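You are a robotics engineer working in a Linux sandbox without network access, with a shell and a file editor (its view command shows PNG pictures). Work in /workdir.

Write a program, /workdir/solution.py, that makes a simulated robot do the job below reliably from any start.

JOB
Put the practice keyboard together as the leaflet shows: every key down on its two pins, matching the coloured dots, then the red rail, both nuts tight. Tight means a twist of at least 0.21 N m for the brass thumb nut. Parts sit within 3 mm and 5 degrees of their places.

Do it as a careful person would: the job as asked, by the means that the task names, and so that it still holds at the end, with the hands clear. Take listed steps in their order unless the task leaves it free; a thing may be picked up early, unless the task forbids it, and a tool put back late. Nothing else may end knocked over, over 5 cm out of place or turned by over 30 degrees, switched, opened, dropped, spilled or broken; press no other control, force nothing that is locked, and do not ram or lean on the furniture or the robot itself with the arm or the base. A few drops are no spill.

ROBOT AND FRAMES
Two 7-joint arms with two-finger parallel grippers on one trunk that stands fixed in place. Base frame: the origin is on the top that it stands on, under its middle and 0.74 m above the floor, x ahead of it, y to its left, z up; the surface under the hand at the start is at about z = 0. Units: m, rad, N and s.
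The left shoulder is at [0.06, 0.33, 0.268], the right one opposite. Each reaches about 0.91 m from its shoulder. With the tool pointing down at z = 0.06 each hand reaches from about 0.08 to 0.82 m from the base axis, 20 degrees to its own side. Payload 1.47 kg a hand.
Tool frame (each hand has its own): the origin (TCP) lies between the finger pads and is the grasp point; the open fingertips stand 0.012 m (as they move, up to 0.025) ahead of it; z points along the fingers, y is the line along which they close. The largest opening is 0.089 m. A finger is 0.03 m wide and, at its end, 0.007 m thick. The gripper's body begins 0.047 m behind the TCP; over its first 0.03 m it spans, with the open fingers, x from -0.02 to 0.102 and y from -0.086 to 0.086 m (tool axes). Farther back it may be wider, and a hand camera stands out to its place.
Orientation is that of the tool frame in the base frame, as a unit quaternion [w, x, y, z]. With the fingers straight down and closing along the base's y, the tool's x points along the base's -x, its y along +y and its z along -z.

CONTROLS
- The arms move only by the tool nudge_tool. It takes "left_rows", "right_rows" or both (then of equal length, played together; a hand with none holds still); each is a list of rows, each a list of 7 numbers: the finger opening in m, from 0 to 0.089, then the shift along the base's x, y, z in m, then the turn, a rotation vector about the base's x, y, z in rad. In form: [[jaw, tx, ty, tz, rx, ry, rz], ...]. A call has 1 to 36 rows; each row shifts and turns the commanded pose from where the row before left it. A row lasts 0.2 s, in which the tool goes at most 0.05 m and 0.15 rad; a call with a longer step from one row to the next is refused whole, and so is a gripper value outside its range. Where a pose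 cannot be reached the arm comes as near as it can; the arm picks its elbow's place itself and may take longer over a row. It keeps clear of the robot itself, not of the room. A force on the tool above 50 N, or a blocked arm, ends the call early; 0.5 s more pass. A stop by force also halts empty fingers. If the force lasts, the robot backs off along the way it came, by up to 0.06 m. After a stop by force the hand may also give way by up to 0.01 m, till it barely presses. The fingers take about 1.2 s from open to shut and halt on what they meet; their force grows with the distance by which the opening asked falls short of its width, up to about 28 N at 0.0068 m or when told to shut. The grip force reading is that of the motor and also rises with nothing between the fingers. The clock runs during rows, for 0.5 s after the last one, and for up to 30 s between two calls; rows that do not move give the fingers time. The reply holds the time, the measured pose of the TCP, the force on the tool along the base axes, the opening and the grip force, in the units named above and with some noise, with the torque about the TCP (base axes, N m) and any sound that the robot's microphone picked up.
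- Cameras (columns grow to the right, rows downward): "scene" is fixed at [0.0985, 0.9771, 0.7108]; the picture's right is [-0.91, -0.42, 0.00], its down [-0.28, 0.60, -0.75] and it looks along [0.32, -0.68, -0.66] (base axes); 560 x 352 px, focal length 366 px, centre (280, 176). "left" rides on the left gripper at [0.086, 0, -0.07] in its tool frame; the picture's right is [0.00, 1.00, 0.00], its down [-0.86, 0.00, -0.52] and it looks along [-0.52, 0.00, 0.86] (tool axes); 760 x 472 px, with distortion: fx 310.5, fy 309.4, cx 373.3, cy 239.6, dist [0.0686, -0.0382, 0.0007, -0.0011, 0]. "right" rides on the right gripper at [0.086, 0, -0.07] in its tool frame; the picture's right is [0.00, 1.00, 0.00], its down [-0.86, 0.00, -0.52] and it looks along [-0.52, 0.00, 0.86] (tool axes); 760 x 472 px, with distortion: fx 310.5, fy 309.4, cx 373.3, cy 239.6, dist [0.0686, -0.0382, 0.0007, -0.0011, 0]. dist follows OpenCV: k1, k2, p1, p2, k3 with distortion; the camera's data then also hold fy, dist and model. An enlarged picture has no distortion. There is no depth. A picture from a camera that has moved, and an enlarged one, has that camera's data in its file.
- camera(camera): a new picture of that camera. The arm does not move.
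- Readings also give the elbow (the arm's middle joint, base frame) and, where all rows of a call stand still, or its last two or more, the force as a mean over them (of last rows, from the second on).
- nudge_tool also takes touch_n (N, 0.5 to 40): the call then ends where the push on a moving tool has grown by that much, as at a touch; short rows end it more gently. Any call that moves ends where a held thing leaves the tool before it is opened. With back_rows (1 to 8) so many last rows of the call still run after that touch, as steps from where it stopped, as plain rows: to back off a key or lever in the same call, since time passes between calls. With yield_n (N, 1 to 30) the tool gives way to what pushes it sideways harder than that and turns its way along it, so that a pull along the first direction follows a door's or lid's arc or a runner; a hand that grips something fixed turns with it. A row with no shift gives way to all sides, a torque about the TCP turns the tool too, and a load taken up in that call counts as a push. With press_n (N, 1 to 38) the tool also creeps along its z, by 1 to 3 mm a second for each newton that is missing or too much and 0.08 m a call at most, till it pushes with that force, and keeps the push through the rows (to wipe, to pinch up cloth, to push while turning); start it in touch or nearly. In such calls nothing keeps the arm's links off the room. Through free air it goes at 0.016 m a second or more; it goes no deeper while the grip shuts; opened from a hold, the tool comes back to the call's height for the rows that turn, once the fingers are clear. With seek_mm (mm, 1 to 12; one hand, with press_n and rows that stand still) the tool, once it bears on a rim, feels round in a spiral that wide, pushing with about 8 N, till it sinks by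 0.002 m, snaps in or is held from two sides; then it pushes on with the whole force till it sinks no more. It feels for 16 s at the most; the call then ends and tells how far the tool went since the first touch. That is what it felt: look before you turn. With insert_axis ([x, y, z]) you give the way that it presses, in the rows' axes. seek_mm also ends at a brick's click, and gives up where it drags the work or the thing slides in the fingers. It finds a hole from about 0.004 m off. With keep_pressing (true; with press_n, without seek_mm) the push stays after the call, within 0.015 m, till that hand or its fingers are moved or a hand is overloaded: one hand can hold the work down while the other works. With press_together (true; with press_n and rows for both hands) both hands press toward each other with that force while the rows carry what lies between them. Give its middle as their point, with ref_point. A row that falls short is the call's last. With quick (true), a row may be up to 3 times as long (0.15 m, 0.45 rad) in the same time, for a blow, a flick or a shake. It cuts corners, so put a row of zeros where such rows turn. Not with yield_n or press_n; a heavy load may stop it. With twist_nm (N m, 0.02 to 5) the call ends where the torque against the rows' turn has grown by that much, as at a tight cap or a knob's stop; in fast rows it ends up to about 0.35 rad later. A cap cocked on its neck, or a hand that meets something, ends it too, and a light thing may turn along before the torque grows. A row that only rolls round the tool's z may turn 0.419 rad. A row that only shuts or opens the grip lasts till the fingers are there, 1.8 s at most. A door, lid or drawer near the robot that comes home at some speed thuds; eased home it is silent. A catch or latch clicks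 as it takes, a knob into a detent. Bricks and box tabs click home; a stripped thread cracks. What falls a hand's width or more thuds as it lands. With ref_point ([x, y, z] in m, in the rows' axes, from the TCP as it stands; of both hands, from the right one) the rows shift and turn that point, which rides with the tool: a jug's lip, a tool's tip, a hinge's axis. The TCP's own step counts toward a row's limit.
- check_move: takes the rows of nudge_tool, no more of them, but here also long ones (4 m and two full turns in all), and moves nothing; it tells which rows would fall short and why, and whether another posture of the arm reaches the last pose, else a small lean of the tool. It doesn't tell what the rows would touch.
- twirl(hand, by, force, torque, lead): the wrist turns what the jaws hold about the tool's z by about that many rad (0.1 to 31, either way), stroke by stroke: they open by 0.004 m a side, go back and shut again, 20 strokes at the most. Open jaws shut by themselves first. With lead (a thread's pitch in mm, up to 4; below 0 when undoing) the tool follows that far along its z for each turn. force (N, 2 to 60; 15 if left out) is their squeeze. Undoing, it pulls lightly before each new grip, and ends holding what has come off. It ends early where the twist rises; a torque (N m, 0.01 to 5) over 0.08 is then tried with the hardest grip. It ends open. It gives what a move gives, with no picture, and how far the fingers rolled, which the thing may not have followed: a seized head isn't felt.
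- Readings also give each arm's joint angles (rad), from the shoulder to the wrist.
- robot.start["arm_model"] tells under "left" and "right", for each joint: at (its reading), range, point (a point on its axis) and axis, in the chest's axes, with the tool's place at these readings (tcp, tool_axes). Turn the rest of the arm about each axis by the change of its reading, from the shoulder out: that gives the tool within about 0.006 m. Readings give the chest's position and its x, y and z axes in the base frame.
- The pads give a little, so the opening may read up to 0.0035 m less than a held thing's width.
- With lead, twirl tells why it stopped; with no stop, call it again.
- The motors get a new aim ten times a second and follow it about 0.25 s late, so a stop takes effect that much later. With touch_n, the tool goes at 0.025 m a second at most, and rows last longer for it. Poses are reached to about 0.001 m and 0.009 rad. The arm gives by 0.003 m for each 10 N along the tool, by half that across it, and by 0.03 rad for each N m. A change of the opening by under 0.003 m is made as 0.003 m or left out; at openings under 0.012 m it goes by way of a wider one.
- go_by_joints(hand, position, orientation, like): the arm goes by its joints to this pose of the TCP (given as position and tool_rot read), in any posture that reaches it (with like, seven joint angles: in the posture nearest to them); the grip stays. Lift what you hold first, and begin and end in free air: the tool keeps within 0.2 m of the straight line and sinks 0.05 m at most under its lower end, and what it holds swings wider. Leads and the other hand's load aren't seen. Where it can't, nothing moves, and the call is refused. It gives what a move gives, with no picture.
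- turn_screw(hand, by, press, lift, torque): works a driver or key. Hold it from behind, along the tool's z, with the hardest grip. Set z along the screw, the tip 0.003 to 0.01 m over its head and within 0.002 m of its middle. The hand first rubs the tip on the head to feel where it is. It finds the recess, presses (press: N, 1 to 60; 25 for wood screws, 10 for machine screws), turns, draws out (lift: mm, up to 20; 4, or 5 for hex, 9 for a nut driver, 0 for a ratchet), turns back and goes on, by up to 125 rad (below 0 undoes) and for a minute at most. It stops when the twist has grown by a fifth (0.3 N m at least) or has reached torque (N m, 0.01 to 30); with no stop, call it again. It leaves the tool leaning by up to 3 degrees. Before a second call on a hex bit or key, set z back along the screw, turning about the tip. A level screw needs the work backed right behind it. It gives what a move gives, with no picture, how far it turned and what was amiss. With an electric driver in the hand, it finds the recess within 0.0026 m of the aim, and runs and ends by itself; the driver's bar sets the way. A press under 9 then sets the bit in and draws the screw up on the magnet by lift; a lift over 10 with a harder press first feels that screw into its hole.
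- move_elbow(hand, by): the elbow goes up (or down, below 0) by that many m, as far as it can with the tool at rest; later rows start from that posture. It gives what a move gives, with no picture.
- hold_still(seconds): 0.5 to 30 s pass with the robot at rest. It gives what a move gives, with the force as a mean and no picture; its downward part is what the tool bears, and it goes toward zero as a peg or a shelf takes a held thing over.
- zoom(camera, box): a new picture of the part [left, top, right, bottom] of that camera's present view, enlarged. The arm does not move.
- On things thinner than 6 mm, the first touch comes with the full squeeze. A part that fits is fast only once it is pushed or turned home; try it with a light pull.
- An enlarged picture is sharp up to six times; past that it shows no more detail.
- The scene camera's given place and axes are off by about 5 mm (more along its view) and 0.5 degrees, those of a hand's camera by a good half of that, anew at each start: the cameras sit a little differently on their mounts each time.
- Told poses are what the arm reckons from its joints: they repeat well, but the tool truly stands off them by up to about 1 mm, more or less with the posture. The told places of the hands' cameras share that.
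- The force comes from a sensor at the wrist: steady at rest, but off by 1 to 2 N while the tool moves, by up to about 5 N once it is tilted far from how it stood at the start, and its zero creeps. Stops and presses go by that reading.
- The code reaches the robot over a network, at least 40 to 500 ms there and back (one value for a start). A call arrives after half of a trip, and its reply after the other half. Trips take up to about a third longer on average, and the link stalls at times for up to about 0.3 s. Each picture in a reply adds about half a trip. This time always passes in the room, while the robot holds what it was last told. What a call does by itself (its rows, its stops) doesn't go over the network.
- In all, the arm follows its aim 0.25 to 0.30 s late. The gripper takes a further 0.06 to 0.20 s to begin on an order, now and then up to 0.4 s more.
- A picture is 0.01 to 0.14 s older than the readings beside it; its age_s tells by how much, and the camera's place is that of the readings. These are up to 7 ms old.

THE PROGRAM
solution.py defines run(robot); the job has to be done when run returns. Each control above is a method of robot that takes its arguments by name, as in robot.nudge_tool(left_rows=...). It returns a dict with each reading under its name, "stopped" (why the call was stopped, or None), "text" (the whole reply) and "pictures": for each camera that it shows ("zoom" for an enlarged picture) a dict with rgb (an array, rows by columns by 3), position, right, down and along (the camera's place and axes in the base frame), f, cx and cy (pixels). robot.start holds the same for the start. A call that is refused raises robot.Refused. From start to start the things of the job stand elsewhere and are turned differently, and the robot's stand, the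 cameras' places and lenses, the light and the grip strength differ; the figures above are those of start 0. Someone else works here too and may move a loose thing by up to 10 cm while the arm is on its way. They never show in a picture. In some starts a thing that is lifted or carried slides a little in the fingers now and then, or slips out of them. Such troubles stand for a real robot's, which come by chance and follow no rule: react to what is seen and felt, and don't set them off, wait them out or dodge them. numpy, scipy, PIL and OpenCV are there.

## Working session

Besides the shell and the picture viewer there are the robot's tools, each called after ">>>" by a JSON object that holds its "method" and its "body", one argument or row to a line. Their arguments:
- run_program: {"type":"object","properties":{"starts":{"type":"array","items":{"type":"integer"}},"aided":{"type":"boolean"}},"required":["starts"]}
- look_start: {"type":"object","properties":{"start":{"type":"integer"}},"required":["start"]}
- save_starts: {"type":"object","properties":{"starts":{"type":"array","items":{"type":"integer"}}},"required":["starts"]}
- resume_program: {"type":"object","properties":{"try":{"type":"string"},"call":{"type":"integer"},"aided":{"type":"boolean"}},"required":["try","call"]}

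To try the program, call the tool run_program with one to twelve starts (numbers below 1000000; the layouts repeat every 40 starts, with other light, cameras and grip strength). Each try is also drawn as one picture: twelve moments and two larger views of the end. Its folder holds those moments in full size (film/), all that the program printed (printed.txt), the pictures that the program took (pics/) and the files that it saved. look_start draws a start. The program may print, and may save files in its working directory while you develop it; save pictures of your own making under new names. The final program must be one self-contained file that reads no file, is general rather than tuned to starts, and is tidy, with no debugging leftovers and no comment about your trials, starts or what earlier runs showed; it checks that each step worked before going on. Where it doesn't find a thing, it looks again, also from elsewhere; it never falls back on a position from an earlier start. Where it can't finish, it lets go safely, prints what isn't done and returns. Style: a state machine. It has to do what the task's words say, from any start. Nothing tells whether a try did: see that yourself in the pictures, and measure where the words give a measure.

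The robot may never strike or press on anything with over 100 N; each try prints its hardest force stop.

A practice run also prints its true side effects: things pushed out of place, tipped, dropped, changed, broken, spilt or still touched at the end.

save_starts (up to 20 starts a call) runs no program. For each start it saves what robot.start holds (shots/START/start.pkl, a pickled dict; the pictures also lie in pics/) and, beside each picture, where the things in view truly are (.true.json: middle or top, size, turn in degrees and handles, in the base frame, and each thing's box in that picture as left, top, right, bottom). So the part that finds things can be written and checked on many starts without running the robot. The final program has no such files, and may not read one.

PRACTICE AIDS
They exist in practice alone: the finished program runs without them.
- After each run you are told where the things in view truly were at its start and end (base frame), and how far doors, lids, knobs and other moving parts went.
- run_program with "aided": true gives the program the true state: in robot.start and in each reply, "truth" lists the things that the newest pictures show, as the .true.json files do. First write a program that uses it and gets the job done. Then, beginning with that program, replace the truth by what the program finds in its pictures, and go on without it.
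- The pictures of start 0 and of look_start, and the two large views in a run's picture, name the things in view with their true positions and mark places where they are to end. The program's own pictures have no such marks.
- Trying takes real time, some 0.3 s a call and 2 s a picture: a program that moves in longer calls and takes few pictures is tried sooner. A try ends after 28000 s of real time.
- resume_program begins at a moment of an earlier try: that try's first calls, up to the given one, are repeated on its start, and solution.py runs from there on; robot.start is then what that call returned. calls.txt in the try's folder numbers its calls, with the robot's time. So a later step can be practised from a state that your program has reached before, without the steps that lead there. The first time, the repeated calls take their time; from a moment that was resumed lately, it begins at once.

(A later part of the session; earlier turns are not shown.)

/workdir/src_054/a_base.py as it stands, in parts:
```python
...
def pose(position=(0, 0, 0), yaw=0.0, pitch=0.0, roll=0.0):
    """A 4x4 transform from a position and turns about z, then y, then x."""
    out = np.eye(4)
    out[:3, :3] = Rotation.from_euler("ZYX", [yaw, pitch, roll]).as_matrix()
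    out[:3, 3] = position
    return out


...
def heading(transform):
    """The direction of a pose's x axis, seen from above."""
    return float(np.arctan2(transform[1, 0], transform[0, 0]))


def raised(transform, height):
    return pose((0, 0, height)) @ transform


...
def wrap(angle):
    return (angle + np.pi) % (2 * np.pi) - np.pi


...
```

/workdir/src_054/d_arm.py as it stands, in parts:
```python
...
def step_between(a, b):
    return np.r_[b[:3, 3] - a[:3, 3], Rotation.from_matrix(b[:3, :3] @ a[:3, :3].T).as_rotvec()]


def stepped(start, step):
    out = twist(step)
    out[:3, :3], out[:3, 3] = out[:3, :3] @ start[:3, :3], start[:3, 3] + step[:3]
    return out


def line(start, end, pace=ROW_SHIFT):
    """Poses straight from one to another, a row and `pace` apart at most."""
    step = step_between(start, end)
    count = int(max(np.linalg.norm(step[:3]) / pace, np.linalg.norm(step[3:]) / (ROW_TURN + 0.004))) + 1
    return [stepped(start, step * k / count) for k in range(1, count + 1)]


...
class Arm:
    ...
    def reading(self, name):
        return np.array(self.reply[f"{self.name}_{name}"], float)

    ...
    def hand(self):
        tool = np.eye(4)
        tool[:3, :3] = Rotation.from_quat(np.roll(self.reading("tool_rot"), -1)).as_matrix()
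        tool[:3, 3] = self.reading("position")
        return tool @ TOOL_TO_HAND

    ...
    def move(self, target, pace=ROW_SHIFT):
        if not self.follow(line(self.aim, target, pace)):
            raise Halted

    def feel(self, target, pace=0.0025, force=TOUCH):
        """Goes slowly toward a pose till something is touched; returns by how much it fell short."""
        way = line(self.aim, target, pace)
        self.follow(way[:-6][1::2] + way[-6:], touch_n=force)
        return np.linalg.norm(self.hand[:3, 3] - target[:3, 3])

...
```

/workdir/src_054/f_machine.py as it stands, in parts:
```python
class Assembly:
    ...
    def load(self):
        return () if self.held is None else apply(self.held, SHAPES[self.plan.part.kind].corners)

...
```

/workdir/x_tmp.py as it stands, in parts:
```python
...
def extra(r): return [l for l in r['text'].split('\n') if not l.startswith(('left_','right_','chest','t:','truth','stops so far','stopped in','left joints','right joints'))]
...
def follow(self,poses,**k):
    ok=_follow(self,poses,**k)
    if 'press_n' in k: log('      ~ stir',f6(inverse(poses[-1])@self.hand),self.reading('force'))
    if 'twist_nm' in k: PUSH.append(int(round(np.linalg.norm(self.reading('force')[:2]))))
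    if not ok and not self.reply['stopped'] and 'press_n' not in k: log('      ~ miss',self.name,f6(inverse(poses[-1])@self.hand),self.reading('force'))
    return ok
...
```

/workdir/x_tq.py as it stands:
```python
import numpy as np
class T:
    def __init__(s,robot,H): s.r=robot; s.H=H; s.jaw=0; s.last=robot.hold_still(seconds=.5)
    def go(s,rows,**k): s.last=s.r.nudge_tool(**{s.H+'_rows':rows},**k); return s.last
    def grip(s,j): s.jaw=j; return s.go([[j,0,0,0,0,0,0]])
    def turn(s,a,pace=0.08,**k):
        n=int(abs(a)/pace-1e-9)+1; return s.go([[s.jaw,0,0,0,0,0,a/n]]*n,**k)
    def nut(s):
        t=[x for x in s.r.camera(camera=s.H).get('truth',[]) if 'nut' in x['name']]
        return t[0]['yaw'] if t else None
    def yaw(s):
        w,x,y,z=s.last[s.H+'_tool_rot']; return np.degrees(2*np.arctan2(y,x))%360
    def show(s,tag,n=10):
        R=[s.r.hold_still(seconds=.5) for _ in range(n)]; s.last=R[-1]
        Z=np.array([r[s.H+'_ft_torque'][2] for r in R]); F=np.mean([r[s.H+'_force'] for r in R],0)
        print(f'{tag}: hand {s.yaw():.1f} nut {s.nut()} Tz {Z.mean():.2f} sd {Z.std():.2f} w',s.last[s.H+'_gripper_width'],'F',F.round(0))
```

```bash
cd /workdir && head -6 runs/056_start132/printed.txt; ls -d runs/021* ; ls runs/021*/ | head; cat x_nut.py | head -60; for f in runs/021*/printed.txt; do echo $f; tail -40 $f | cut -c1-160; break; done
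```

```text
open: hand 209.2 nut 139.0 Tz 0.00 sd 0.00 w 0.0338 F [-1.  1. -0.]
shut: hand 209.4 nut 139.0 Tz 0.11 sd 0.09 w 0.0266 F [-1.  0. -0.]
undo 0: hand 214.7 nut 142.0 Tz -0.05 sd 0.06 w 0.0266 F [-1.  1. -1.]
undo 1: hand 220.7 nut 148.0 Tz -0.06 sd 0.05 w 0.0266 F [-0.  1. -0.]
undo 2: hand 226.5 nut 154.0 Tz 0.00 sd 0.04 w 0.0266 F [-0.  1. -0.]
undo 3: hand 232.0 nut 159.0 Tz -0.01 sd 0.01 w 0.0266 F [-1.  2. -0.]
runs/021_start0
runs/021_start3
runs/021_start0/:
calls.txt
film.png
log.txt
printed.txt
solution.py

runs/021_start3/:
calls.txt
film.png

import pickle
np.set_printoptions(suppress=True,linewidth=200)
def f6(T): v=untwist(T); return "["+" ".join(f"{x*1e3:.2f}" for x in v[:3])+" | "+" ".join(f"{x*1e3:.1f}" for x in v[3:])+"]"
def extra(r): return [l for l in r['text'].split('\n') if not l.startswith(('left_','right_','chest','t:','truth','stops so far','stopped in','left joints','right joints'))]
LOG=open('log.txt','w')
def log(*a): print(*a,file=LOG,flush=True)
class Counting:
    def __init__(s,r): s.r=r; s.n=0; s.start=r.start; s.Refused=r.Refused; s.t=0
    def __getattr__(s,name):
        f=getattr(s.r,name)
        def g(**k):
            s.n+=1; out=f(**k); s.t=out.get('t',s.t)
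            if name not in('camera','zoom','check_move') and (extra(out) or out['stopped']): log('      !',s.n,name,out['stopped'],extra(out))
            return out
        return g
def _wrap():
    global refit,detect
    r0,d0=refit,detect; quiet=[0]
    def refit(views,kind,guess,*a,**k):
        s=r0(views,kind,guess,*a,**k)
        if not quiet[0]: log(f'    #{CUR[0].n} fit {kind} {f6(inverse(guess)@s.pose)} sh {s.share:.2f} n {s.count} col {s.colour:.2f}')
        return s
    def detect(view,kind,centre=None,radius=.5,*a,**k):
        quiet[0]=1; out=d0(view,kind,centre,radius,*a,**k); quiet[0]=0
        if centre is not None: log(f'    #{CUR[0].n} detect {kind}',' ; '.join(f'{f6(s.pose)} {s.share:.2f} {s.count} {s.colour:.2f}' for s in out[:6] if s.share>.4))
        return out
    for st in State:
        def mk(f,name):
            def g(self):
                log(f'{name} call {self.robot.n} t {self.robot.t}',self.step.name if self.step else '',self.arm.name if self.arm else '')
                out=f(self)
                if name=='survey': log('    '+' ; '.join(f'{s.kind} {s.pose[0,3]:.3f} {s.pose[1,3]:.3f} {np.degrees(heading(s.pose)):.0f} {s.share:.2f} {s.colour:.2f}' for s in self.loose))
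                if name in('choose','locate') and self.plan: log(f'    plan {self.plan.arm.name} cost {self.plan.cost:.2f} open {self.plan.opening:.4f} grasp',f6(self.plan.grasp),'SHIFT' if self.plan.seat is None else '',np.round(self.arm.mount_error*1e3,1) if name=='choose' else '')
                if name in('lower','grasp'): log('    F',self.arm.reading('force'),self.arm.reading('ft_torque'),'w',self.arm.opening,'held',f6(self.plan.grasp@self.held) if self.held is not None else '')
                SEQ.append(name[:2].upper())
                return out
            return g
        setattr(Assembly,st.name.lower(),mk(getattr(Assembly,st.name.lower()),st.name.lower()))
CUR=[];SEQ=[]
_wrap()
def run(robot):
    r=Counting(robot); CUR.append(r); A=Assembly(r); A.run(); print('fitted',sum(s.fitted for s in A.steps),dict(Counter(SEQ)))
rel0=Assembly.release; N=[0]
def release(self):
    if self.step.kind=='rail' and N[0]<7:
        N[0]+=1; self.visits.clear(); self.arm.move(raised(self.arm.aim,.04),.01); return State.CARRY
    return rel0(self)
Assembly.release=release
low0=Assembly.lower
def lower(self):
    out=low0(self); log('   short',self.short*1e3,out); return out
Assembly.lower=lower
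def tighten(self):
    a=self.arm; base=a.aim.copy(); z=0; total=0; slow=False
    base=pose(base[:3,3],0)
    a.grip(.036)
    for stroke in range(22):
        hi,lo=(1.7,-.7) if a.side>0 else (.7,-1.7)
        a.jaw=.036; a.move(raised(base@pose(yaw=hi),z)); t0=a.reading('ft_torque')[2]
runs/021_start0/printed.txt
Not done: red rail
Not done: thumb nut 1
Not done: thumb nut 2
```

```bash
cd /workdir
grep -ho 'grip [0-9.]*' runs/04*/printed.txt runs/054*/printed.txt runs/03*/printed.txt | awk '{print int($2)}' | sort -n | uniq -c | tr '\n' ';'
cp x_tq.py solution.py; cat >> solution.py <<'EOF'
def run(robot):
    t=T(robot,'right'); t.grip(.034); t.show('open',1)
    def undo():
        t.grip(.034); t.turn(np.radians(200-t.yaw()),.14); t.grip(0); t.turn(0.9,.1); t.grip(.034); t.show('undone',1)
    for tq in (0.21,0.3,0.5):
        undo()
        for k in range(2):
            t.last=r=robot.twirl(hand='right',by=3,torque=tq,lead=1)
            print([l[:260] for l in r['text'].split('\n') if not l.startswith(('left','right','chest','t:','truth','stops so'))],r['right_position'])
            t.show(f'twirl {tq}',1)
    for pace in (0.03,0.14,0.41):
        undo()
        for k in range(4):
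            t.grip(.034); t.turn(np.radians(255-t.yaw()),.14); t.grip(0); t.turn(-1.23,pace); t.show(f'pace {pace}',4)
    t.grip(.034); t.show('open',1)
EOF
```

```text
      1 0;      4 20;      3 21;      3 22;      2 23;      4 24;      4 25;      3 26;      1 27;     57 28;      2 29;
```

>>> {"method": "resume_program", "body": {
  "try": "054_start132",
  "call": 571,
  "aided": true
}}

```text
start 132: the program crashed; ended at 1472 s after 54 calls; force stops 0; side effects: kb nut0 is still touched; picture: runs/057_start132/film.png
truly, at the start (base frame, m): key frame middle [0.371, -0.104, 0.042], turned -88.0 degrees; white c key middle [0.368, -0.423, 0.011], turned -93.0 degrees; white d key middle [0.39, 0.13, 0.011], turned -90.0 degrees; white e key middle [0.465, -0.262, 0.011], turned -94.0 degrees; white f key middle [0.194, -0.548, 0.011], turned -95.0 degrees; white g key middle [0.378, 0.05, 0.011], turned -91.0 degrees; white a key middle [0.351, -0.371, 0.011], turned -88.0 degrees; white b key middle [0.379, 0.343, 0.011], turned -101.0 degrees; white top c key middle [0.39, 0.215, 0.011], turned -90.0 degrees; black key middle [0.132, 0.125, 0.017], turned -96.0 degrees; black key middle [0.416, 0.173, 0.017], turned -90.0 degrees; black key middle [0.391, 0.267, 0.017], turned -91.0 degrees; black key middle [0.424, -0.319, 0.017], turned -95.0 degrees; black key middle [0.287, -0.481, 0.017], turned -89.0 degrees; key stop rail middle [0.141, -0.069, 0.007], turned -83.0 degrees; brass thumb nut middle [0.154, 0.22, 0.008], turned -37.0 degrees
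truly, at the end (base frame, m): key frame middle [0.371, -0.104, 0.042], turned -88.0 degrees; white c key middle [0.374, -0.022, 0.042], turned -88.0 degrees; white d key middle [0.374, -0.045, 0.042], turned -88.0 degrees; white e key middle [0.374, -0.069, 0.042], turned -88.0 degrees; white f key middle [0.375, -0.093, 0.042], turned -88.0 degrees; white g key middle [0.377, -0.116, 0.042], turned -88.0 degrees; white a key middle [0.377, -0.139, 0.042], turned -88.0 degrees; white b key middle [0.379, -0.163, 0.042], turned -88.0 degrees; white top c key middle [0.38, -0.187, 0.042], turned -88.0 degrees; black key middle [0.4, -0.058, 0.048], turned -88.0 degrees; black key middle [0.403, -0.153, 0.048], turned -87.0 degrees; black key middle [0.402, -0.127, 0.048], turned -88.0 degrees; black key middle [0.398, -0.031, 0.048], turned -88.0 degrees; black key middle [0.401, -0.1, 0.048], turned -88.0 degrees; key stop rail middle [0.45, -0.102, 0.064], turned 92.0 degrees; brass thumb nut middle [0.447, 0.003, 0.079], turned 138.0 degrees
open: hand 209.2 nut 139.0 Tz 0.00 sd 0.00 w 0.0338 F [-1.  1. -0.]
undone: hand 251.5 nut 179.0 Tz 0.00 sd 0.00 w 0.0338 F [-1.  1. -0.]
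['fingers rolled: 0.646', 'strokes: 2', 'stopped: the twist at the wrist rose to the torque asked for'] [0.4484, 0.0037, 0.1011]
twirl 0.21: hand 214.2 nut 141.0 Tz -0.01 sd 0.00 w 0.041 F [-0.  1. -0.]
['fingers rolled: 0.017', 'strokes: 2', 'stopped: the twist at the wrist rose to the torque asked for'] [0.4474, 0.0035, 0.1009]
twirl 0.21: hand 212.4 nut 139.0 Tz 0.00 sd 0.00 w 0.041 F [-0.  1. -1.]
undone: hand 251.6 nut 179.0 Tz -0.01 sd 0.00 w 0.0338 F [-0.  1. -0.]
['fingers rolled: 0.646', 'strokes: 2', 'stopped: the twist at the wrist rose to the torque asked for'] [0.4489, 0.0039, 0.1008]
twirl 0.3: hand 209.4 nut 139.0 Tz 0.01 sd 0.00 w 0.041 F [-0.  0. -1.]
['fingers rolled: 3.002', 'strokes: 2'] [0.4467, 0.0029, 0.1007]
twirl 0.3: hand 37.6 nut 137.0 Tz 0.00 sd 0.00 w 0.0407 F [-1.  1. -0.]
undone: hand 251.4 nut 138.0 Tz 0.00 sd 0.00 w 0.0335 F [-1.  1. -1.]
['fingers rolled: 3.002', 'strokes: 2'] [0.447, 0.0018, 0.1006]
twirl 0.5: hand 79.7 nut 137.0 Tz 0.01 sd 0.00 w 0.041 F [-0.  0. -1.]
['fingers rolled: 3.002', 'strokes: 2'] [0.4466, 0.0049, 0.1002]
twirl 0.5: hand 268.1 nut 137.0 Tz 0.01 sd 0.00 w 0.0421 F [-1.  0. -0.]
undone: hand 251.4 nut 138.0 Tz -0.01 sd 0.00 w 0.0335 F [-0.  1. -0.]
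Traceback (most recent call last):
  File "solution.py", line 30, in run
    t.grip(.034); t.turn(np.radians(255-t.yaw()),.14); t.grip(0); t.turn(-1.23,pace); t.show(f'pace {pace}',4)
                                                                  ~~~~~~^^^^^^^^^^^^
  File "solution.py", line 7, in turn
    n=int(abs(a)/pace-1e-9)+1; return s.go([[s.jaw,0,0,0,0,0,a/n]]*n,**k)
                                      ~~~~^^^^^^^^^^^^^^^^^^^^^^^^^^^^^^^
  File "solution.py", line 4, in go
    def go(s,rows,**k): s.last=s.r.nudge_tool(**{s.H+'_rows':rows},**k); return s.last
                               ~~~~~~~~~~~~~~^^^^^^^^^^^^^^^^^^^^^^^^^^
Refused: the rows must be a list of 1 to 36 entries
```

```bash
cd /workdir && cat $(ls -d runs/0* | tail -1)/printed.txt | cut -c1-420
```

```text
open: hand 209.2 nut 139.0 Tz 0.00 sd 0.00 w 0.0338 F [-1.  1. -0.]
undone: hand 251.5 nut 179.0 Tz 0.00 sd 0.00 w 0.0338 F [-1.  1. -0.]
['fingers rolled: 0.646', 'strokes: 2', 'stopped: the twist at the wrist rose to the torque asked for'] [0.4484, 0.0037, 0.1011]
twirl 0.21: hand 214.2 nut 141.0 Tz -0.01 sd 0.00 w 0.041 F [-0.  1. -0.]
['fingers rolled: 0.017', 'strokes: 2', 'stopped: the twist at the wrist rose to the torque asked for'] [0.4474, 0.0035, 0.1009]
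twirl 0.21: hand 212.4 nut 139.0 Tz 0.00 sd 0.00 w 0.041 F [-0.  1. -1.]
undone: hand 251.6 nut 179.0 Tz -0.01 sd 0.00 w 0.0338 F [-0.  1. -0.]
['fingers rolled: 0.646', 'strokes: 2', 'stopped: the twist at the wrist rose to the torque asked for'] [0.4489, 0.0039, 0.1008]
twirl 0.3: hand 209.4 nut 139.0 Tz 0.01 sd 0.00 w 0.041 F [-0.  0. -1.]
['fingers rolled: 3.002', 'strokes: 2'] [0.4467, 0.0029, 0.1007]
twirl 0.3: hand 37.6 nut 137.0 Tz 0.00 sd 0.00 w 0.0407 F [-1.  1. -0.]
undone: hand 251.4 nut 138.0 Tz 0.00 sd 0.00 w 0.0335 F [-1.  1. -1.]
['fingers rolled: 3.002', 'strokes: 2'] [0.447, 0.0018, 0.1006]
twirl 0.5: hand 79.7 nut 137.0 Tz 0.01 sd 0.00 w 0.041 F [-0.  0. -1.]
['fingers rolled: 3.002', 'strokes: 2'] [0.4466, 0.0049, 0.1002]
twirl 0.5: hand 268.1 nut 137.0 Tz 0.01 sd 0.00 w 0.0421 F [-1.  0. -0.]
undone: hand 251.4 nut 138.0 Tz -0.01 sd 0.00 w 0.0335 F [-0.  1. -0.]
Traceback (most recent call last):
  File "solution.py", line 30, in run
    t.grip(.034); t.turn(np.radians(255-t.yaw()),.14); t.grip(0); t.turn(-1.23,pace); t.show(f'pace {pace}',4)
                                                                  ~~~~~~^^^^^^^^^^^^
  File "solution.py", line 7, in turn
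    n=int(abs(a)/pace-1e-9)+1; return s.go([[s.jaw,0,0,0,0,0,a/n]]*n,**k)
                                      ~~~~^^^^^^^^^^^^^^^^^^^^^^^^^^^^^^^
  File "solution.py", line 4, in go
    def go(s,rows,**k): s.last=s.r.nudge_tool(**{s.H+'_rows':rows},**k); return s.last
                               ~~~~~~~~~~~~~~^^^^^^^^^^^^^^^^^^^^^^^^^^
Refused: the rows must be a list of 1 to 36 entries
```

```bash
cd /workdir && cp x_tq.py solution.py; cat >> solution.py <<'EOF'
def dist(t,tag,n=40):
    Z=np.sort([t.r.hold_still(seconds=.5)[t.H+'_ft_torque'][2] for _ in range(n)])
    print(tag,'nut',t.nut(),'Tz',(Z[[0,1,n//4,n//2,3*n//4,-4,-3,-2,-1]]*100).round().astype(int))
def run(robot):
    t=T(robot,'right'); t.grip(.034)
    def undo():
        t.grip(.034); t.turn(np.radians(209-t.yaw())+1e-4,.14); t.grip(0); t.turn(0.8,.1); t.grip(.034)
    undo(); t.grip(0); t.turn(-0.3)
    for k in range(8): t.turn(-0.08); dist(t,f'step {k}')
    for pace in (0.07,0.14,0.28,0.41):
        undo(); out=[t.nut()]
        for k in range(5):
            t.grip(.034); t.turn(np.radians(255-t.yaw())+1e-4,.14); t.grip(0); t.turn(-1.23,pace+.001); t.grip(.034); out.append(t.nut())
        print('pace',pace,out)
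EOF
```

```text
(no output)
```

>>> {"method": "resume_program", "body": {
  "try": "054_start132",
  "call": 571,
  "aided": true
}}

```text
start 132: the program ran to its end; ended at 2031 s after 489 calls; force stops 0; side effects: none; picture: runs/058_start132/film.png
truly, at the start (base frame, m): key frame middle [0.371, -0.104, 0.042], turned -88.0 degrees; white c key middle [0.368, -0.423, 0.011], turned -93.0 degrees; white d key middle [0.39, 0.13, 0.011], turned -90.0 degrees; white e key middle [0.465, -0.262, 0.011], turned -94.0 degrees; white f key middle [0.194, -0.548, 0.011], turned -95.0 degrees; white g key middle [0.378, 0.05, 0.011], turned -91.0 degrees; white a key middle [0.351, -0.371, 0.011], turned -88.0 degrees; white b key middle [0.379, 0.343, 0.011], turned -101.0 degrees; white top c key middle [0.39, 0.215, 0.011], turned -90.0 degrees; black key middle [0.132, 0.125, 0.017], turned -96.0 degrees; black key middle [0.416, 0.173, 0.017], turned -90.0 degrees; black key middle [0.391, 0.267, 0.017], turned -91.0 degrees; black key middle [0.424, -0.319, 0.017], turned -95.0 degrees; black key middle [0.287, -0.481, 0.017], turned -89.0 degrees; key stop rail middle [0.141, -0.069, 0.007], turned -83.0 degrees; brass thumb nut middle [0.154, 0.22, 0.008], turned -37.0 degrees
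truly, at the end (base frame, m): key frame middle [0.371, -0.104, 0.042], turned -88.0 degrees; white c key middle [0.374, -0.022, 0.042], turned -88.0 degrees; white d key middle [0.374, -0.045, 0.042], turned -88.0 degrees; white e key middle [0.374, -0.069, 0.042], turned -88.0 degrees; white f key middle [0.375, -0.093, 0.042], turned -88.0 degrees; white g key middle [0.377, -0.116, 0.042], turned -88.0 degrees; white a key middle [0.377, -0.139, 0.042], turned -88.0 degrees; white b key middle [0.379, -0.163, 0.042], turned -88.0 degrees; white top c key middle [0.38, -0.187, 0.042], turned -88.0 degrees; black key middle [0.4, -0.059, 0.048], turned -88.0 degrees; black key middle [0.402, -0.153, 0.048], turned -87.0 degrees; black key middle [0.402, -0.127, 0.048], turned -88.0 degrees; black key middle [0.398, -0.031, 0.048], turned -88.0 degrees; black key middle [0.401, -0.1, 0.048], turned -88.0 degrees; key stop rail middle [0.45, -0.102, 0.064], turned 92.0 degrees; brass thumb nut middle [0.447, 0.003, 0.079], turned 135.0 degrees
step 0 nut 161.0 Tz [-5 -5 -4 -2  1  2  3  3  4]
step 1 nut 157.0 Tz [-5 -5 -2  0  4  5  5  5  5]
step 2 nut 152.0 Tz [-7 -7 -2  2  5  6  7  8  9]
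step 3 nut 148.0 Tz [-8 -7 -4  5  9 11 11 12 15]
step 4 nut 144.0 Tz [-8 -6 -2  5 10 12 13 15 15]
step 5 nut 139.0 Tz [-4 -1  6 11 16 18 19 19 19]
step 6 nut 136.0 Tz [ 3  7 10 13 15 17 18 18 20]
step 7 nut 136.0 Tz [ 6  6  9 11 13 14 15 15 15]
pace 0.07 [-179.0, 139.0, 138.0, 138.0, 138.0, 137.0]
pace 0.14 [-178.0, 138.0, 138.0, 137.0, 137.0, 137.0]
pace 0.28 [-178.0, 136.0, 136.0, 136.0, 136.0, 136.0]
pace 0.41 [-179.0, 137.0, 137.0, 136.0, 136.0, 135.0]
```

```bash
cd /workdir
cp x_tq.py solution.py; cat >> solution.py <<'EOF'
def run(robot):
    t=T(robot,'right'); t.grip(.034); z0=t.last['right_position'][2]
    def to(z): t.go([[t.jaw,0,0,z-t.last['right_position'][2],0,0,0]])
    def face(a): t.turn(np.radians(a-t.yaw())+1e-4,.14)
    def undo():
        t.grip(.034); to(z0); face(209); t.grip(0); t.turn(0.8,.1); t.grip(.034)
    out=[t.nut()]
    for k in range(12):
        t.grip(.034); face(255-7*(k%5)); t.grip(0); t.turn(-1.23,.411); t.grip(.034); out.append(t.nut())
    print('quick',out)
    for jaw,P,pace in ((.014,20,.08),(.014,30,.08),(.006,30,.08),(.019,30,.08)):
        undo(); to(z0+.015); t.grip(jaw); out=[t.nut()]
        t.go([[jaw,0,0,-.002,0,0,0]]*4,touch_n=5); z1=t.last['right_position'][2]
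        t.go([[jaw,0,0,0,0,0,0]]*3,press_n=P); t.show('pressed',1)
        t.turn(-1.3,pace,press_n=P); t.show(f'jaw {jaw} P {P} dz {z1-z0:.4f} from {out}',4); print(t.last['right_position'],t.last['stopped'])
        to(z0+.015); t.show('off',1)
EOF
```

```text
(no output)
```

>>> {"method": "resume_program", "body": {
  "try": "054_start132",
  "call": 571,
  "aided": true
}}

```text
start 132: the program ran to its end; ended at 1578 s after 163 calls; force stops 0; side effects: kb nut0 is still touched; picture: runs/059_start132/film.png
truly, at the start (base frame, m): key frame middle [0.371, -0.104, 0.042], turned -88.0 degrees; white c key middle [0.368, -0.423, 0.011], turned -93.0 degrees; white d key middle [0.39, 0.13, 0.011], turned -90.0 degrees; white e key middle [0.465, -0.262, 0.011], turned -94.0 degrees; white f key middle [0.194, -0.548, 0.011], turned -95.0 degrees; white g key middle [0.378, 0.05, 0.011], turned -91.0 degrees; white a key middle [0.351, -0.371, 0.011], turned -88.0 degrees; white b key middle [0.379, 0.343, 0.011], turned -101.0 degrees; white top c key middle [0.39, 0.215, 0.011], turned -90.0 degrees; black key middle [0.132, 0.125, 0.017], turned -96.0 degrees; black key middle [0.416, 0.173, 0.017], turned -90.0 degrees; black key middle [0.391, 0.267, 0.017], turned -91.0 degrees; black key middle [0.424, -0.319, 0.017], turned -95.0 degrees; black key middle [0.287, -0.481, 0.017], turned -89.0 degrees; key stop rail middle [0.141, -0.069, 0.007], turned -83.0 degrees; brass thumb nut middle [0.154, 0.22, 0.008], turned -37.0 degrees
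truly, at the end (base frame, m): key frame middle [0.368, -0.1, 0.042], turned -86.0 degrees; white c key middle [0.368, -0.018, 0.042], turned -86.0 degrees; white d key middle [0.369, -0.041, 0.042], turned -86.0 degrees; white e key middle [0.37, -0.065, 0.042], turned -86.0 degrees; white f key middle [0.372, -0.088, 0.042], turned -86.0 degrees; white g key middle [0.374, -0.111, 0.042], turned -86.0 degrees; white a key middle [0.375, -0.135, 0.042], turned -86.0 degrees; white b key middle [0.378, -0.158, 0.042], turned -86.0 degrees; white top c key middle [0.379, -0.182, 0.042], turned -86.0 degrees; black key middle [0.395, -0.053, 0.048], turned -86.0 degrees; black key middle [0.401, -0.148, 0.048], turned -86.0 degrees; black key middle [0.4, -0.121, 0.048], turned -86.0 degrees; black key middle [0.393, -0.026, 0.048], turned -86.0 degrees; black key middle [0.398, -0.094, 0.048], turned -86.0 degrees; key stop rail middle [0.447, -0.095, 0.064], turned 94.0 degrees; brass thumb nut middle [0.44, 0.009, 0.079], turned 138.0 degrees
quick [139.0, 138.0, 138.0, 138.0, 137.0, 137.0, 137.0, 137.0, 137.0, 136.0, 136.0, 136.0, 136.0]
pressed: hand 255.0 nut -179.0 Tz 0.02 sd 0.00 w 0.0144 F [-4. -8. 21.]
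jaw 0.014 P 20 dz 0.0118 from [-179.0]: hand 180.7 nut 137.0 Tz 0.16 sd 0.01 w 0.0148 F [ 2. -3. 19.]
[0.4512, 0.0044, 0.1125] None
off: hand 180.6 nut 137.0 Tz 0.05 sd 0.00 w 0.0144 F [ 3.  0. 13.]
pressed: hand 255.0 nut -179.0 Tz 0.03 sd 0.00 w 0.0144 F [ -6. -12.  29.]
jaw 0.014 P 30 dz 0.0116 from [-179.0]: hand 180.6 nut 134.0 Tz 0.20 sd 0.02 w 0.0151 F [ 3. -6. 29.]
[0.4517, 0.005, 0.1128] None
off: hand 180.6 nut 134.0 Tz -0.01 sd 0.00 w 0.014 F [-1.  1. -0.]
pressed: hand 254.9 nut 135.0 Tz 0.03 sd 0.00 w 0.0061 F [ -6. -13.  30.]
jaw 0.006 P 30 dz 0.0116 from [134.0]: hand 180.6 nut 134.0 Tz 0.26 sd 0.01 w 0.0079 F [ 6. -9. 30.]
[0.459, 0.0052, 0.1126] None
off: hand 180.2 nut 134.0 Tz 0.00 sd 0.00 w 0.0065 F [-1.  0. -0.]
pressed: hand 255.0 nut 134.0 Tz 0.04 sd 0.00 w 0.022 F [-11.  -9.  26.]
jaw 0.019 P 30 dz 0.0115 from [134.0]: hand 180.1 nut 136.0 Tz 0.46 sd 0.03 w 0.0252 F [ 14. -15.  32.]
[0.4727, 0.0014, 0.0967] None
off: hand 180.5 nut 138.0 Tz 0.04 sd 0.00 w 0.0238 F [ 2. -0.  2.]
```

```bash
cd /workdir
cat > mkraw.py <<'EOF'
"""python3 mkraw.py START extra.py : solution.py = sources + extra, with MODEL (arm model) for resumed runs"""
import sys,pickle,subprocess
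s0=pickle.load(open(f'shots/{int(sys.argv[1])%40}/start.pkl','rb')); M={k:s0[k] for k in('arm_model','chest position')}
open('x_tmp.py','w').write(f'\nimport pickle\nMODEL=pickle.loads({pickle.dumps(M)!r})\n'+'''
np.set_printoptions(suppress=True,linewidth=200,precision=2)
def f6(T): v=step_between(np.eye(4),T); return "["+" ".join(f"{x*1e3:.1f}" for x in v[:3])+" | "+" ".join(f"{x*1e3:.0f}" for x in v[3:])+"]"
class Proxy:
    def __init__(s,r): s.r=r; s.start=dict(r.hold_still(seconds=.5),**MODEL)
    def __getattr__(s,n): return getattr(s.r,n)
def truth(a,name='nut'):
    t=[x for x in a.robot.camera(camera=a.name).get('truth',[]) if name in x['name']]
    return (t[0]['centre'],t[0]['yaw']) if t else None
'''+open(sys.argv[2]).read())
subprocess.run(['python3','dev.py','x_tmp.py'])
EOF
cat > x_press.py <<'EOF'
def run(robot):
    a=Arm(Proxy(robot),'right'); screw=pose(a.hand[:3,3]); y0=heading(a.hand); a.grip(.034)
    def at(deg,dz=0): return raised(screw,dz)@pose(yaw=y0+np.radians(deg))
    def show(tag):
        d=step_between(at(0,.0115),a.hand)
        print(tag,'d',(d[:5]*1e3).round(1),'F',a.reading('force'),'T',a.reading('ft_torque'),'w',a.opening,a.reply['stopped'] and a.reply['stopped'][:50])
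    a.move(at(0)); a.grip(0); a.follow(line(a.aim,at(45))); a.grip(.034)
    print('undone',truth(a))
    a.move(at(45,.016)); a.grip(.012); a.feel(at(45,.008),.001); show('touch')
    touch=pose((*screw[:2,3],a.hand[2,3]))
    def settle(P,n):
        for k in range(n):
            F=a.reading('force'); off=step_between(pose(touch[:3,3],heading(a.hand)),a.hand)
            step=np.r_[GIVE*F[:2]-0.7*off[:2],-0.0003*np.clip(P-F[2],-15,15),-off[3:5],0]
            goal=stepped(a.aim,step); a.follow(line(a.aim,goal,.002)); a.aim=goal; show(f'  P {P}')
    def turn(by,pace,**k):
        n=int(abs(by)/pace); aim=a.aim; way=[aim@pose(yaw=by*j/n) for j in range(1,n+1)]; y=heading(a.hand)
        a.follow(way,**k)
        if not a.reply['stopped']: a.aim=way[-1]
        show(f'turn {np.degrees(wrap(heading(a.hand)-y)):.1f} {truth(a)[1]}')
    settle(38,5)
    for k in range(8): turn(-.12,.02)
    settle(38,1)
    for k in range(3): turn(-.2,.06)
    a.follow(line(a.aim,pose((*screw[:2,3],screw[2,3]+.02),heading(a.hand)),.003)); show('off'); print(truth(a),truth(a,'frame'))
EOF
python3 mkraw.py 132 x_press.py
```

```text
(no output)
```

>>> {"method": "resume_program", "body": {
  "try": "054_start132",
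  "call": 571,
  "aided": true
}}

```text
start 132: the program ran to its end; ended at 1396 s after 42 calls; force stops 0; side effects: none; picture: runs/060_start132/film.png
truly, at the start (base frame, m): key frame middle [0.371, -0.104, 0.042], turned -88.0 degrees; white c key middle [0.368, -0.423, 0.011], turned -93.0 degrees; white d key middle [0.39, 0.13, 0.011], turned -90.0 degrees; white e key middle [0.465, -0.262, 0.011], turned -94.0 degrees; white f key middle [0.194, -0.548, 0.011], turned -95.0 degrees; white g key middle [0.378, 0.05, 0.011], turned -91.0 degrees; white a key middle [0.351, -0.371, 0.011], turned -88.0 degrees; white b key middle [0.379, 0.343, 0.011], turned -101.0 degrees; white top c key middle [0.39, 0.215, 0.011], turned -90.0 degrees; black key middle [0.132, 0.125, 0.017], turned -96.0 degrees; black key middle [0.416, 0.173, 0.017], turned -90.0 degrees; black key middle [0.391, 0.267, 0.017], turned -91.0 degrees; black key middle [0.424, -0.319, 0.017], turned -95.0 degrees; black key middle [0.287, -0.481, 0.017], turned -89.0 degrees; key stop rail middle [0.141, -0.069, 0.007], turned -83.0 degrees; brass thumb nut middle [0.154, 0.22, 0.008], turned -37.0 degrees
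truly, at the end (base frame, m): key frame middle [0.371, -0.104, 0.042], turned -88.0 degrees; white c key middle [0.373, -0.022, 0.042], turned -88.0 degrees; white d key middle [0.374, -0.045, 0.042], turned -88.0 degrees; white e key middle [0.374, -0.069, 0.042], turned -88.0 degrees; white f key middle [0.375, -0.093, 0.042], turned -88.0 degrees; white g key middle [0.377, -0.116, 0.042], turned -88.0 degrees; white a key middle [0.377, -0.139, 0.042], turned -88.0 degrees; white b key middle [0.379, -0.163, 0.042], turned -88.0 degrees; white top c key middle [0.38, -0.186, 0.042], turned -88.0 degrees; black key middle [0.4, -0.058, 0.048], turned -87.0 degrees; black key middle [0.402, -0.153, 0.048], turned -87.0 degrees; black key middle [0.402, -0.127, 0.048], turned -88.0 degrees; black key middle [0.398, -0.031, 0.048], turned -88.0 degrees; black key middle [0.401, -0.1, 0.048], turned -88.0 degrees; key stop rail middle [0.45, -0.102, 0.064], turned 92.0 degrees; brass thumb nut middle [0.446, 0.003, 0.079], turned 132.0 degrees
undone ([0.446, 0.003, 0.079], -178.0)
touch d [ 0.1 -0.1 -0.1  6.   1.6] F [-0.7  0.6  0. ] T [-0.08 -0.09  0.  ] w 0.0119 stopped in row 7 (right hand): the force on the to
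  P 38 d [-0.5  0.4 -0.3 -4.9 -5.5] F [-1.9 -1.9  7.2] T [-0.17 -0.02 -0.01] w 0.0119 None
  P 38 d [ 0.   0.3 -0.3 -2.5  1.5] F [-3.5 -6.3 17.5] T [-0.18  0.04  0.01] w 0.0119 None
  P 38 d [-0.1  0.4 -0.3 -2.  -0.5] F [-4.9 -7.8 24.6] T [-0.24  0.11  0.03] w 0.0122 None
  P 38 d [-0.1  0.2 -0.4  3.5 -5.4] F [-4.  -6.  30.7] T [-0.31  0.04  0.03] w 0.0122 None
  P 38 d [-0.3  0.3 -0.4  4.1 -7.4] F [-3.  -4.7 33.2] T [-0.29  0.02  0.01] w 0.013 None
turn -6.8 175.0 d [-0.6  0.4 -0.4 -1.9 -8.9] F [-2.9 -4.  32.6] T [-0.3  0.   0. ] w 0.013 None
turn -6.8 168.0 d [-0.3  0.2 -0.4  4.5 -9.3] F [-3.  -4.  33.6] T [-0.45  0.04  0.01] w 0.013 None
turn -6.9 161.0 d [-0.1  0.3 -0.4 -0.9 -4.4] F [-2.4 -4.5 33.2] T [-0.32 -0.01  0.02] w 0.013 None
turn -7.1 154.0 d [-0.2  0.4 -0.4 -2.9 -4.9] F [-3.6 -4.7 34. ] T [-0.35 -0.03  0.03] w 0.013 None
turn -6.4 148.0 d [-0.2  0.4 -0.5 -4.8 -5.4] F [-3.7 -4.8 34. ] T [-0.39 -0.12  0.09] w 0.013 None
turn -6.6 141.0 d [-0.1  0.4 -0.5 -4.8 -5.4] F [-2.7 -4.7 34.1] T [-0.48 -0.04  0.17] w 0.013 None
turn -7.0 138.0 d [ 0.2  0.7 -0.4  2.  -7.7] F [-1.6 -4.2 33.7] T [-0.45 -0.01  0.24] w 0.0133 None
turn -7.3 136.0 d [ 1.2  0.8 -0.5  2.4 -1.4] F [-1.3 -3.5 32.6] T [-0.44 -0.04  0.23] w 0.013 None
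  P 38 d [ 1.2  0.9 -0.5  1.  -3.9] F [ 0.9 -1.2 34.8] T [-0.33 -0.03  0.04] w 0.013 None
turn -11.1 133.0 d [ 1.6  1.1 -0.5 -1.4 -2.5] F [ 1.3 -1.7 35.5] T [-0.34  0.05  0.3 ] w 0.013 None
turn -11.5 132.0 d [ 2.5  0.3 -0.3  2.5 -1.4] F [ 2.1 -2.6 35.8] T [-0.22 -0.04  0.32] w 0.013 None
turn -11.4 132.0 d [ 2.4  0.1 -0.4  2.5 -1.5] F [ 0.8 -3.2 36.2] T [-0.4   0.02  0.28] w 0.0122 None
off d [-0.6  0.3  8.1 -5.9 -1.6] F [-1.3  0.8 -0.5] T [-0.1  -0.18  0.  ] w 0.0119 None
([0.446, 0.003, 0.079], 132.0) ([0.371, -0.104, 0.042], -88.0)
```

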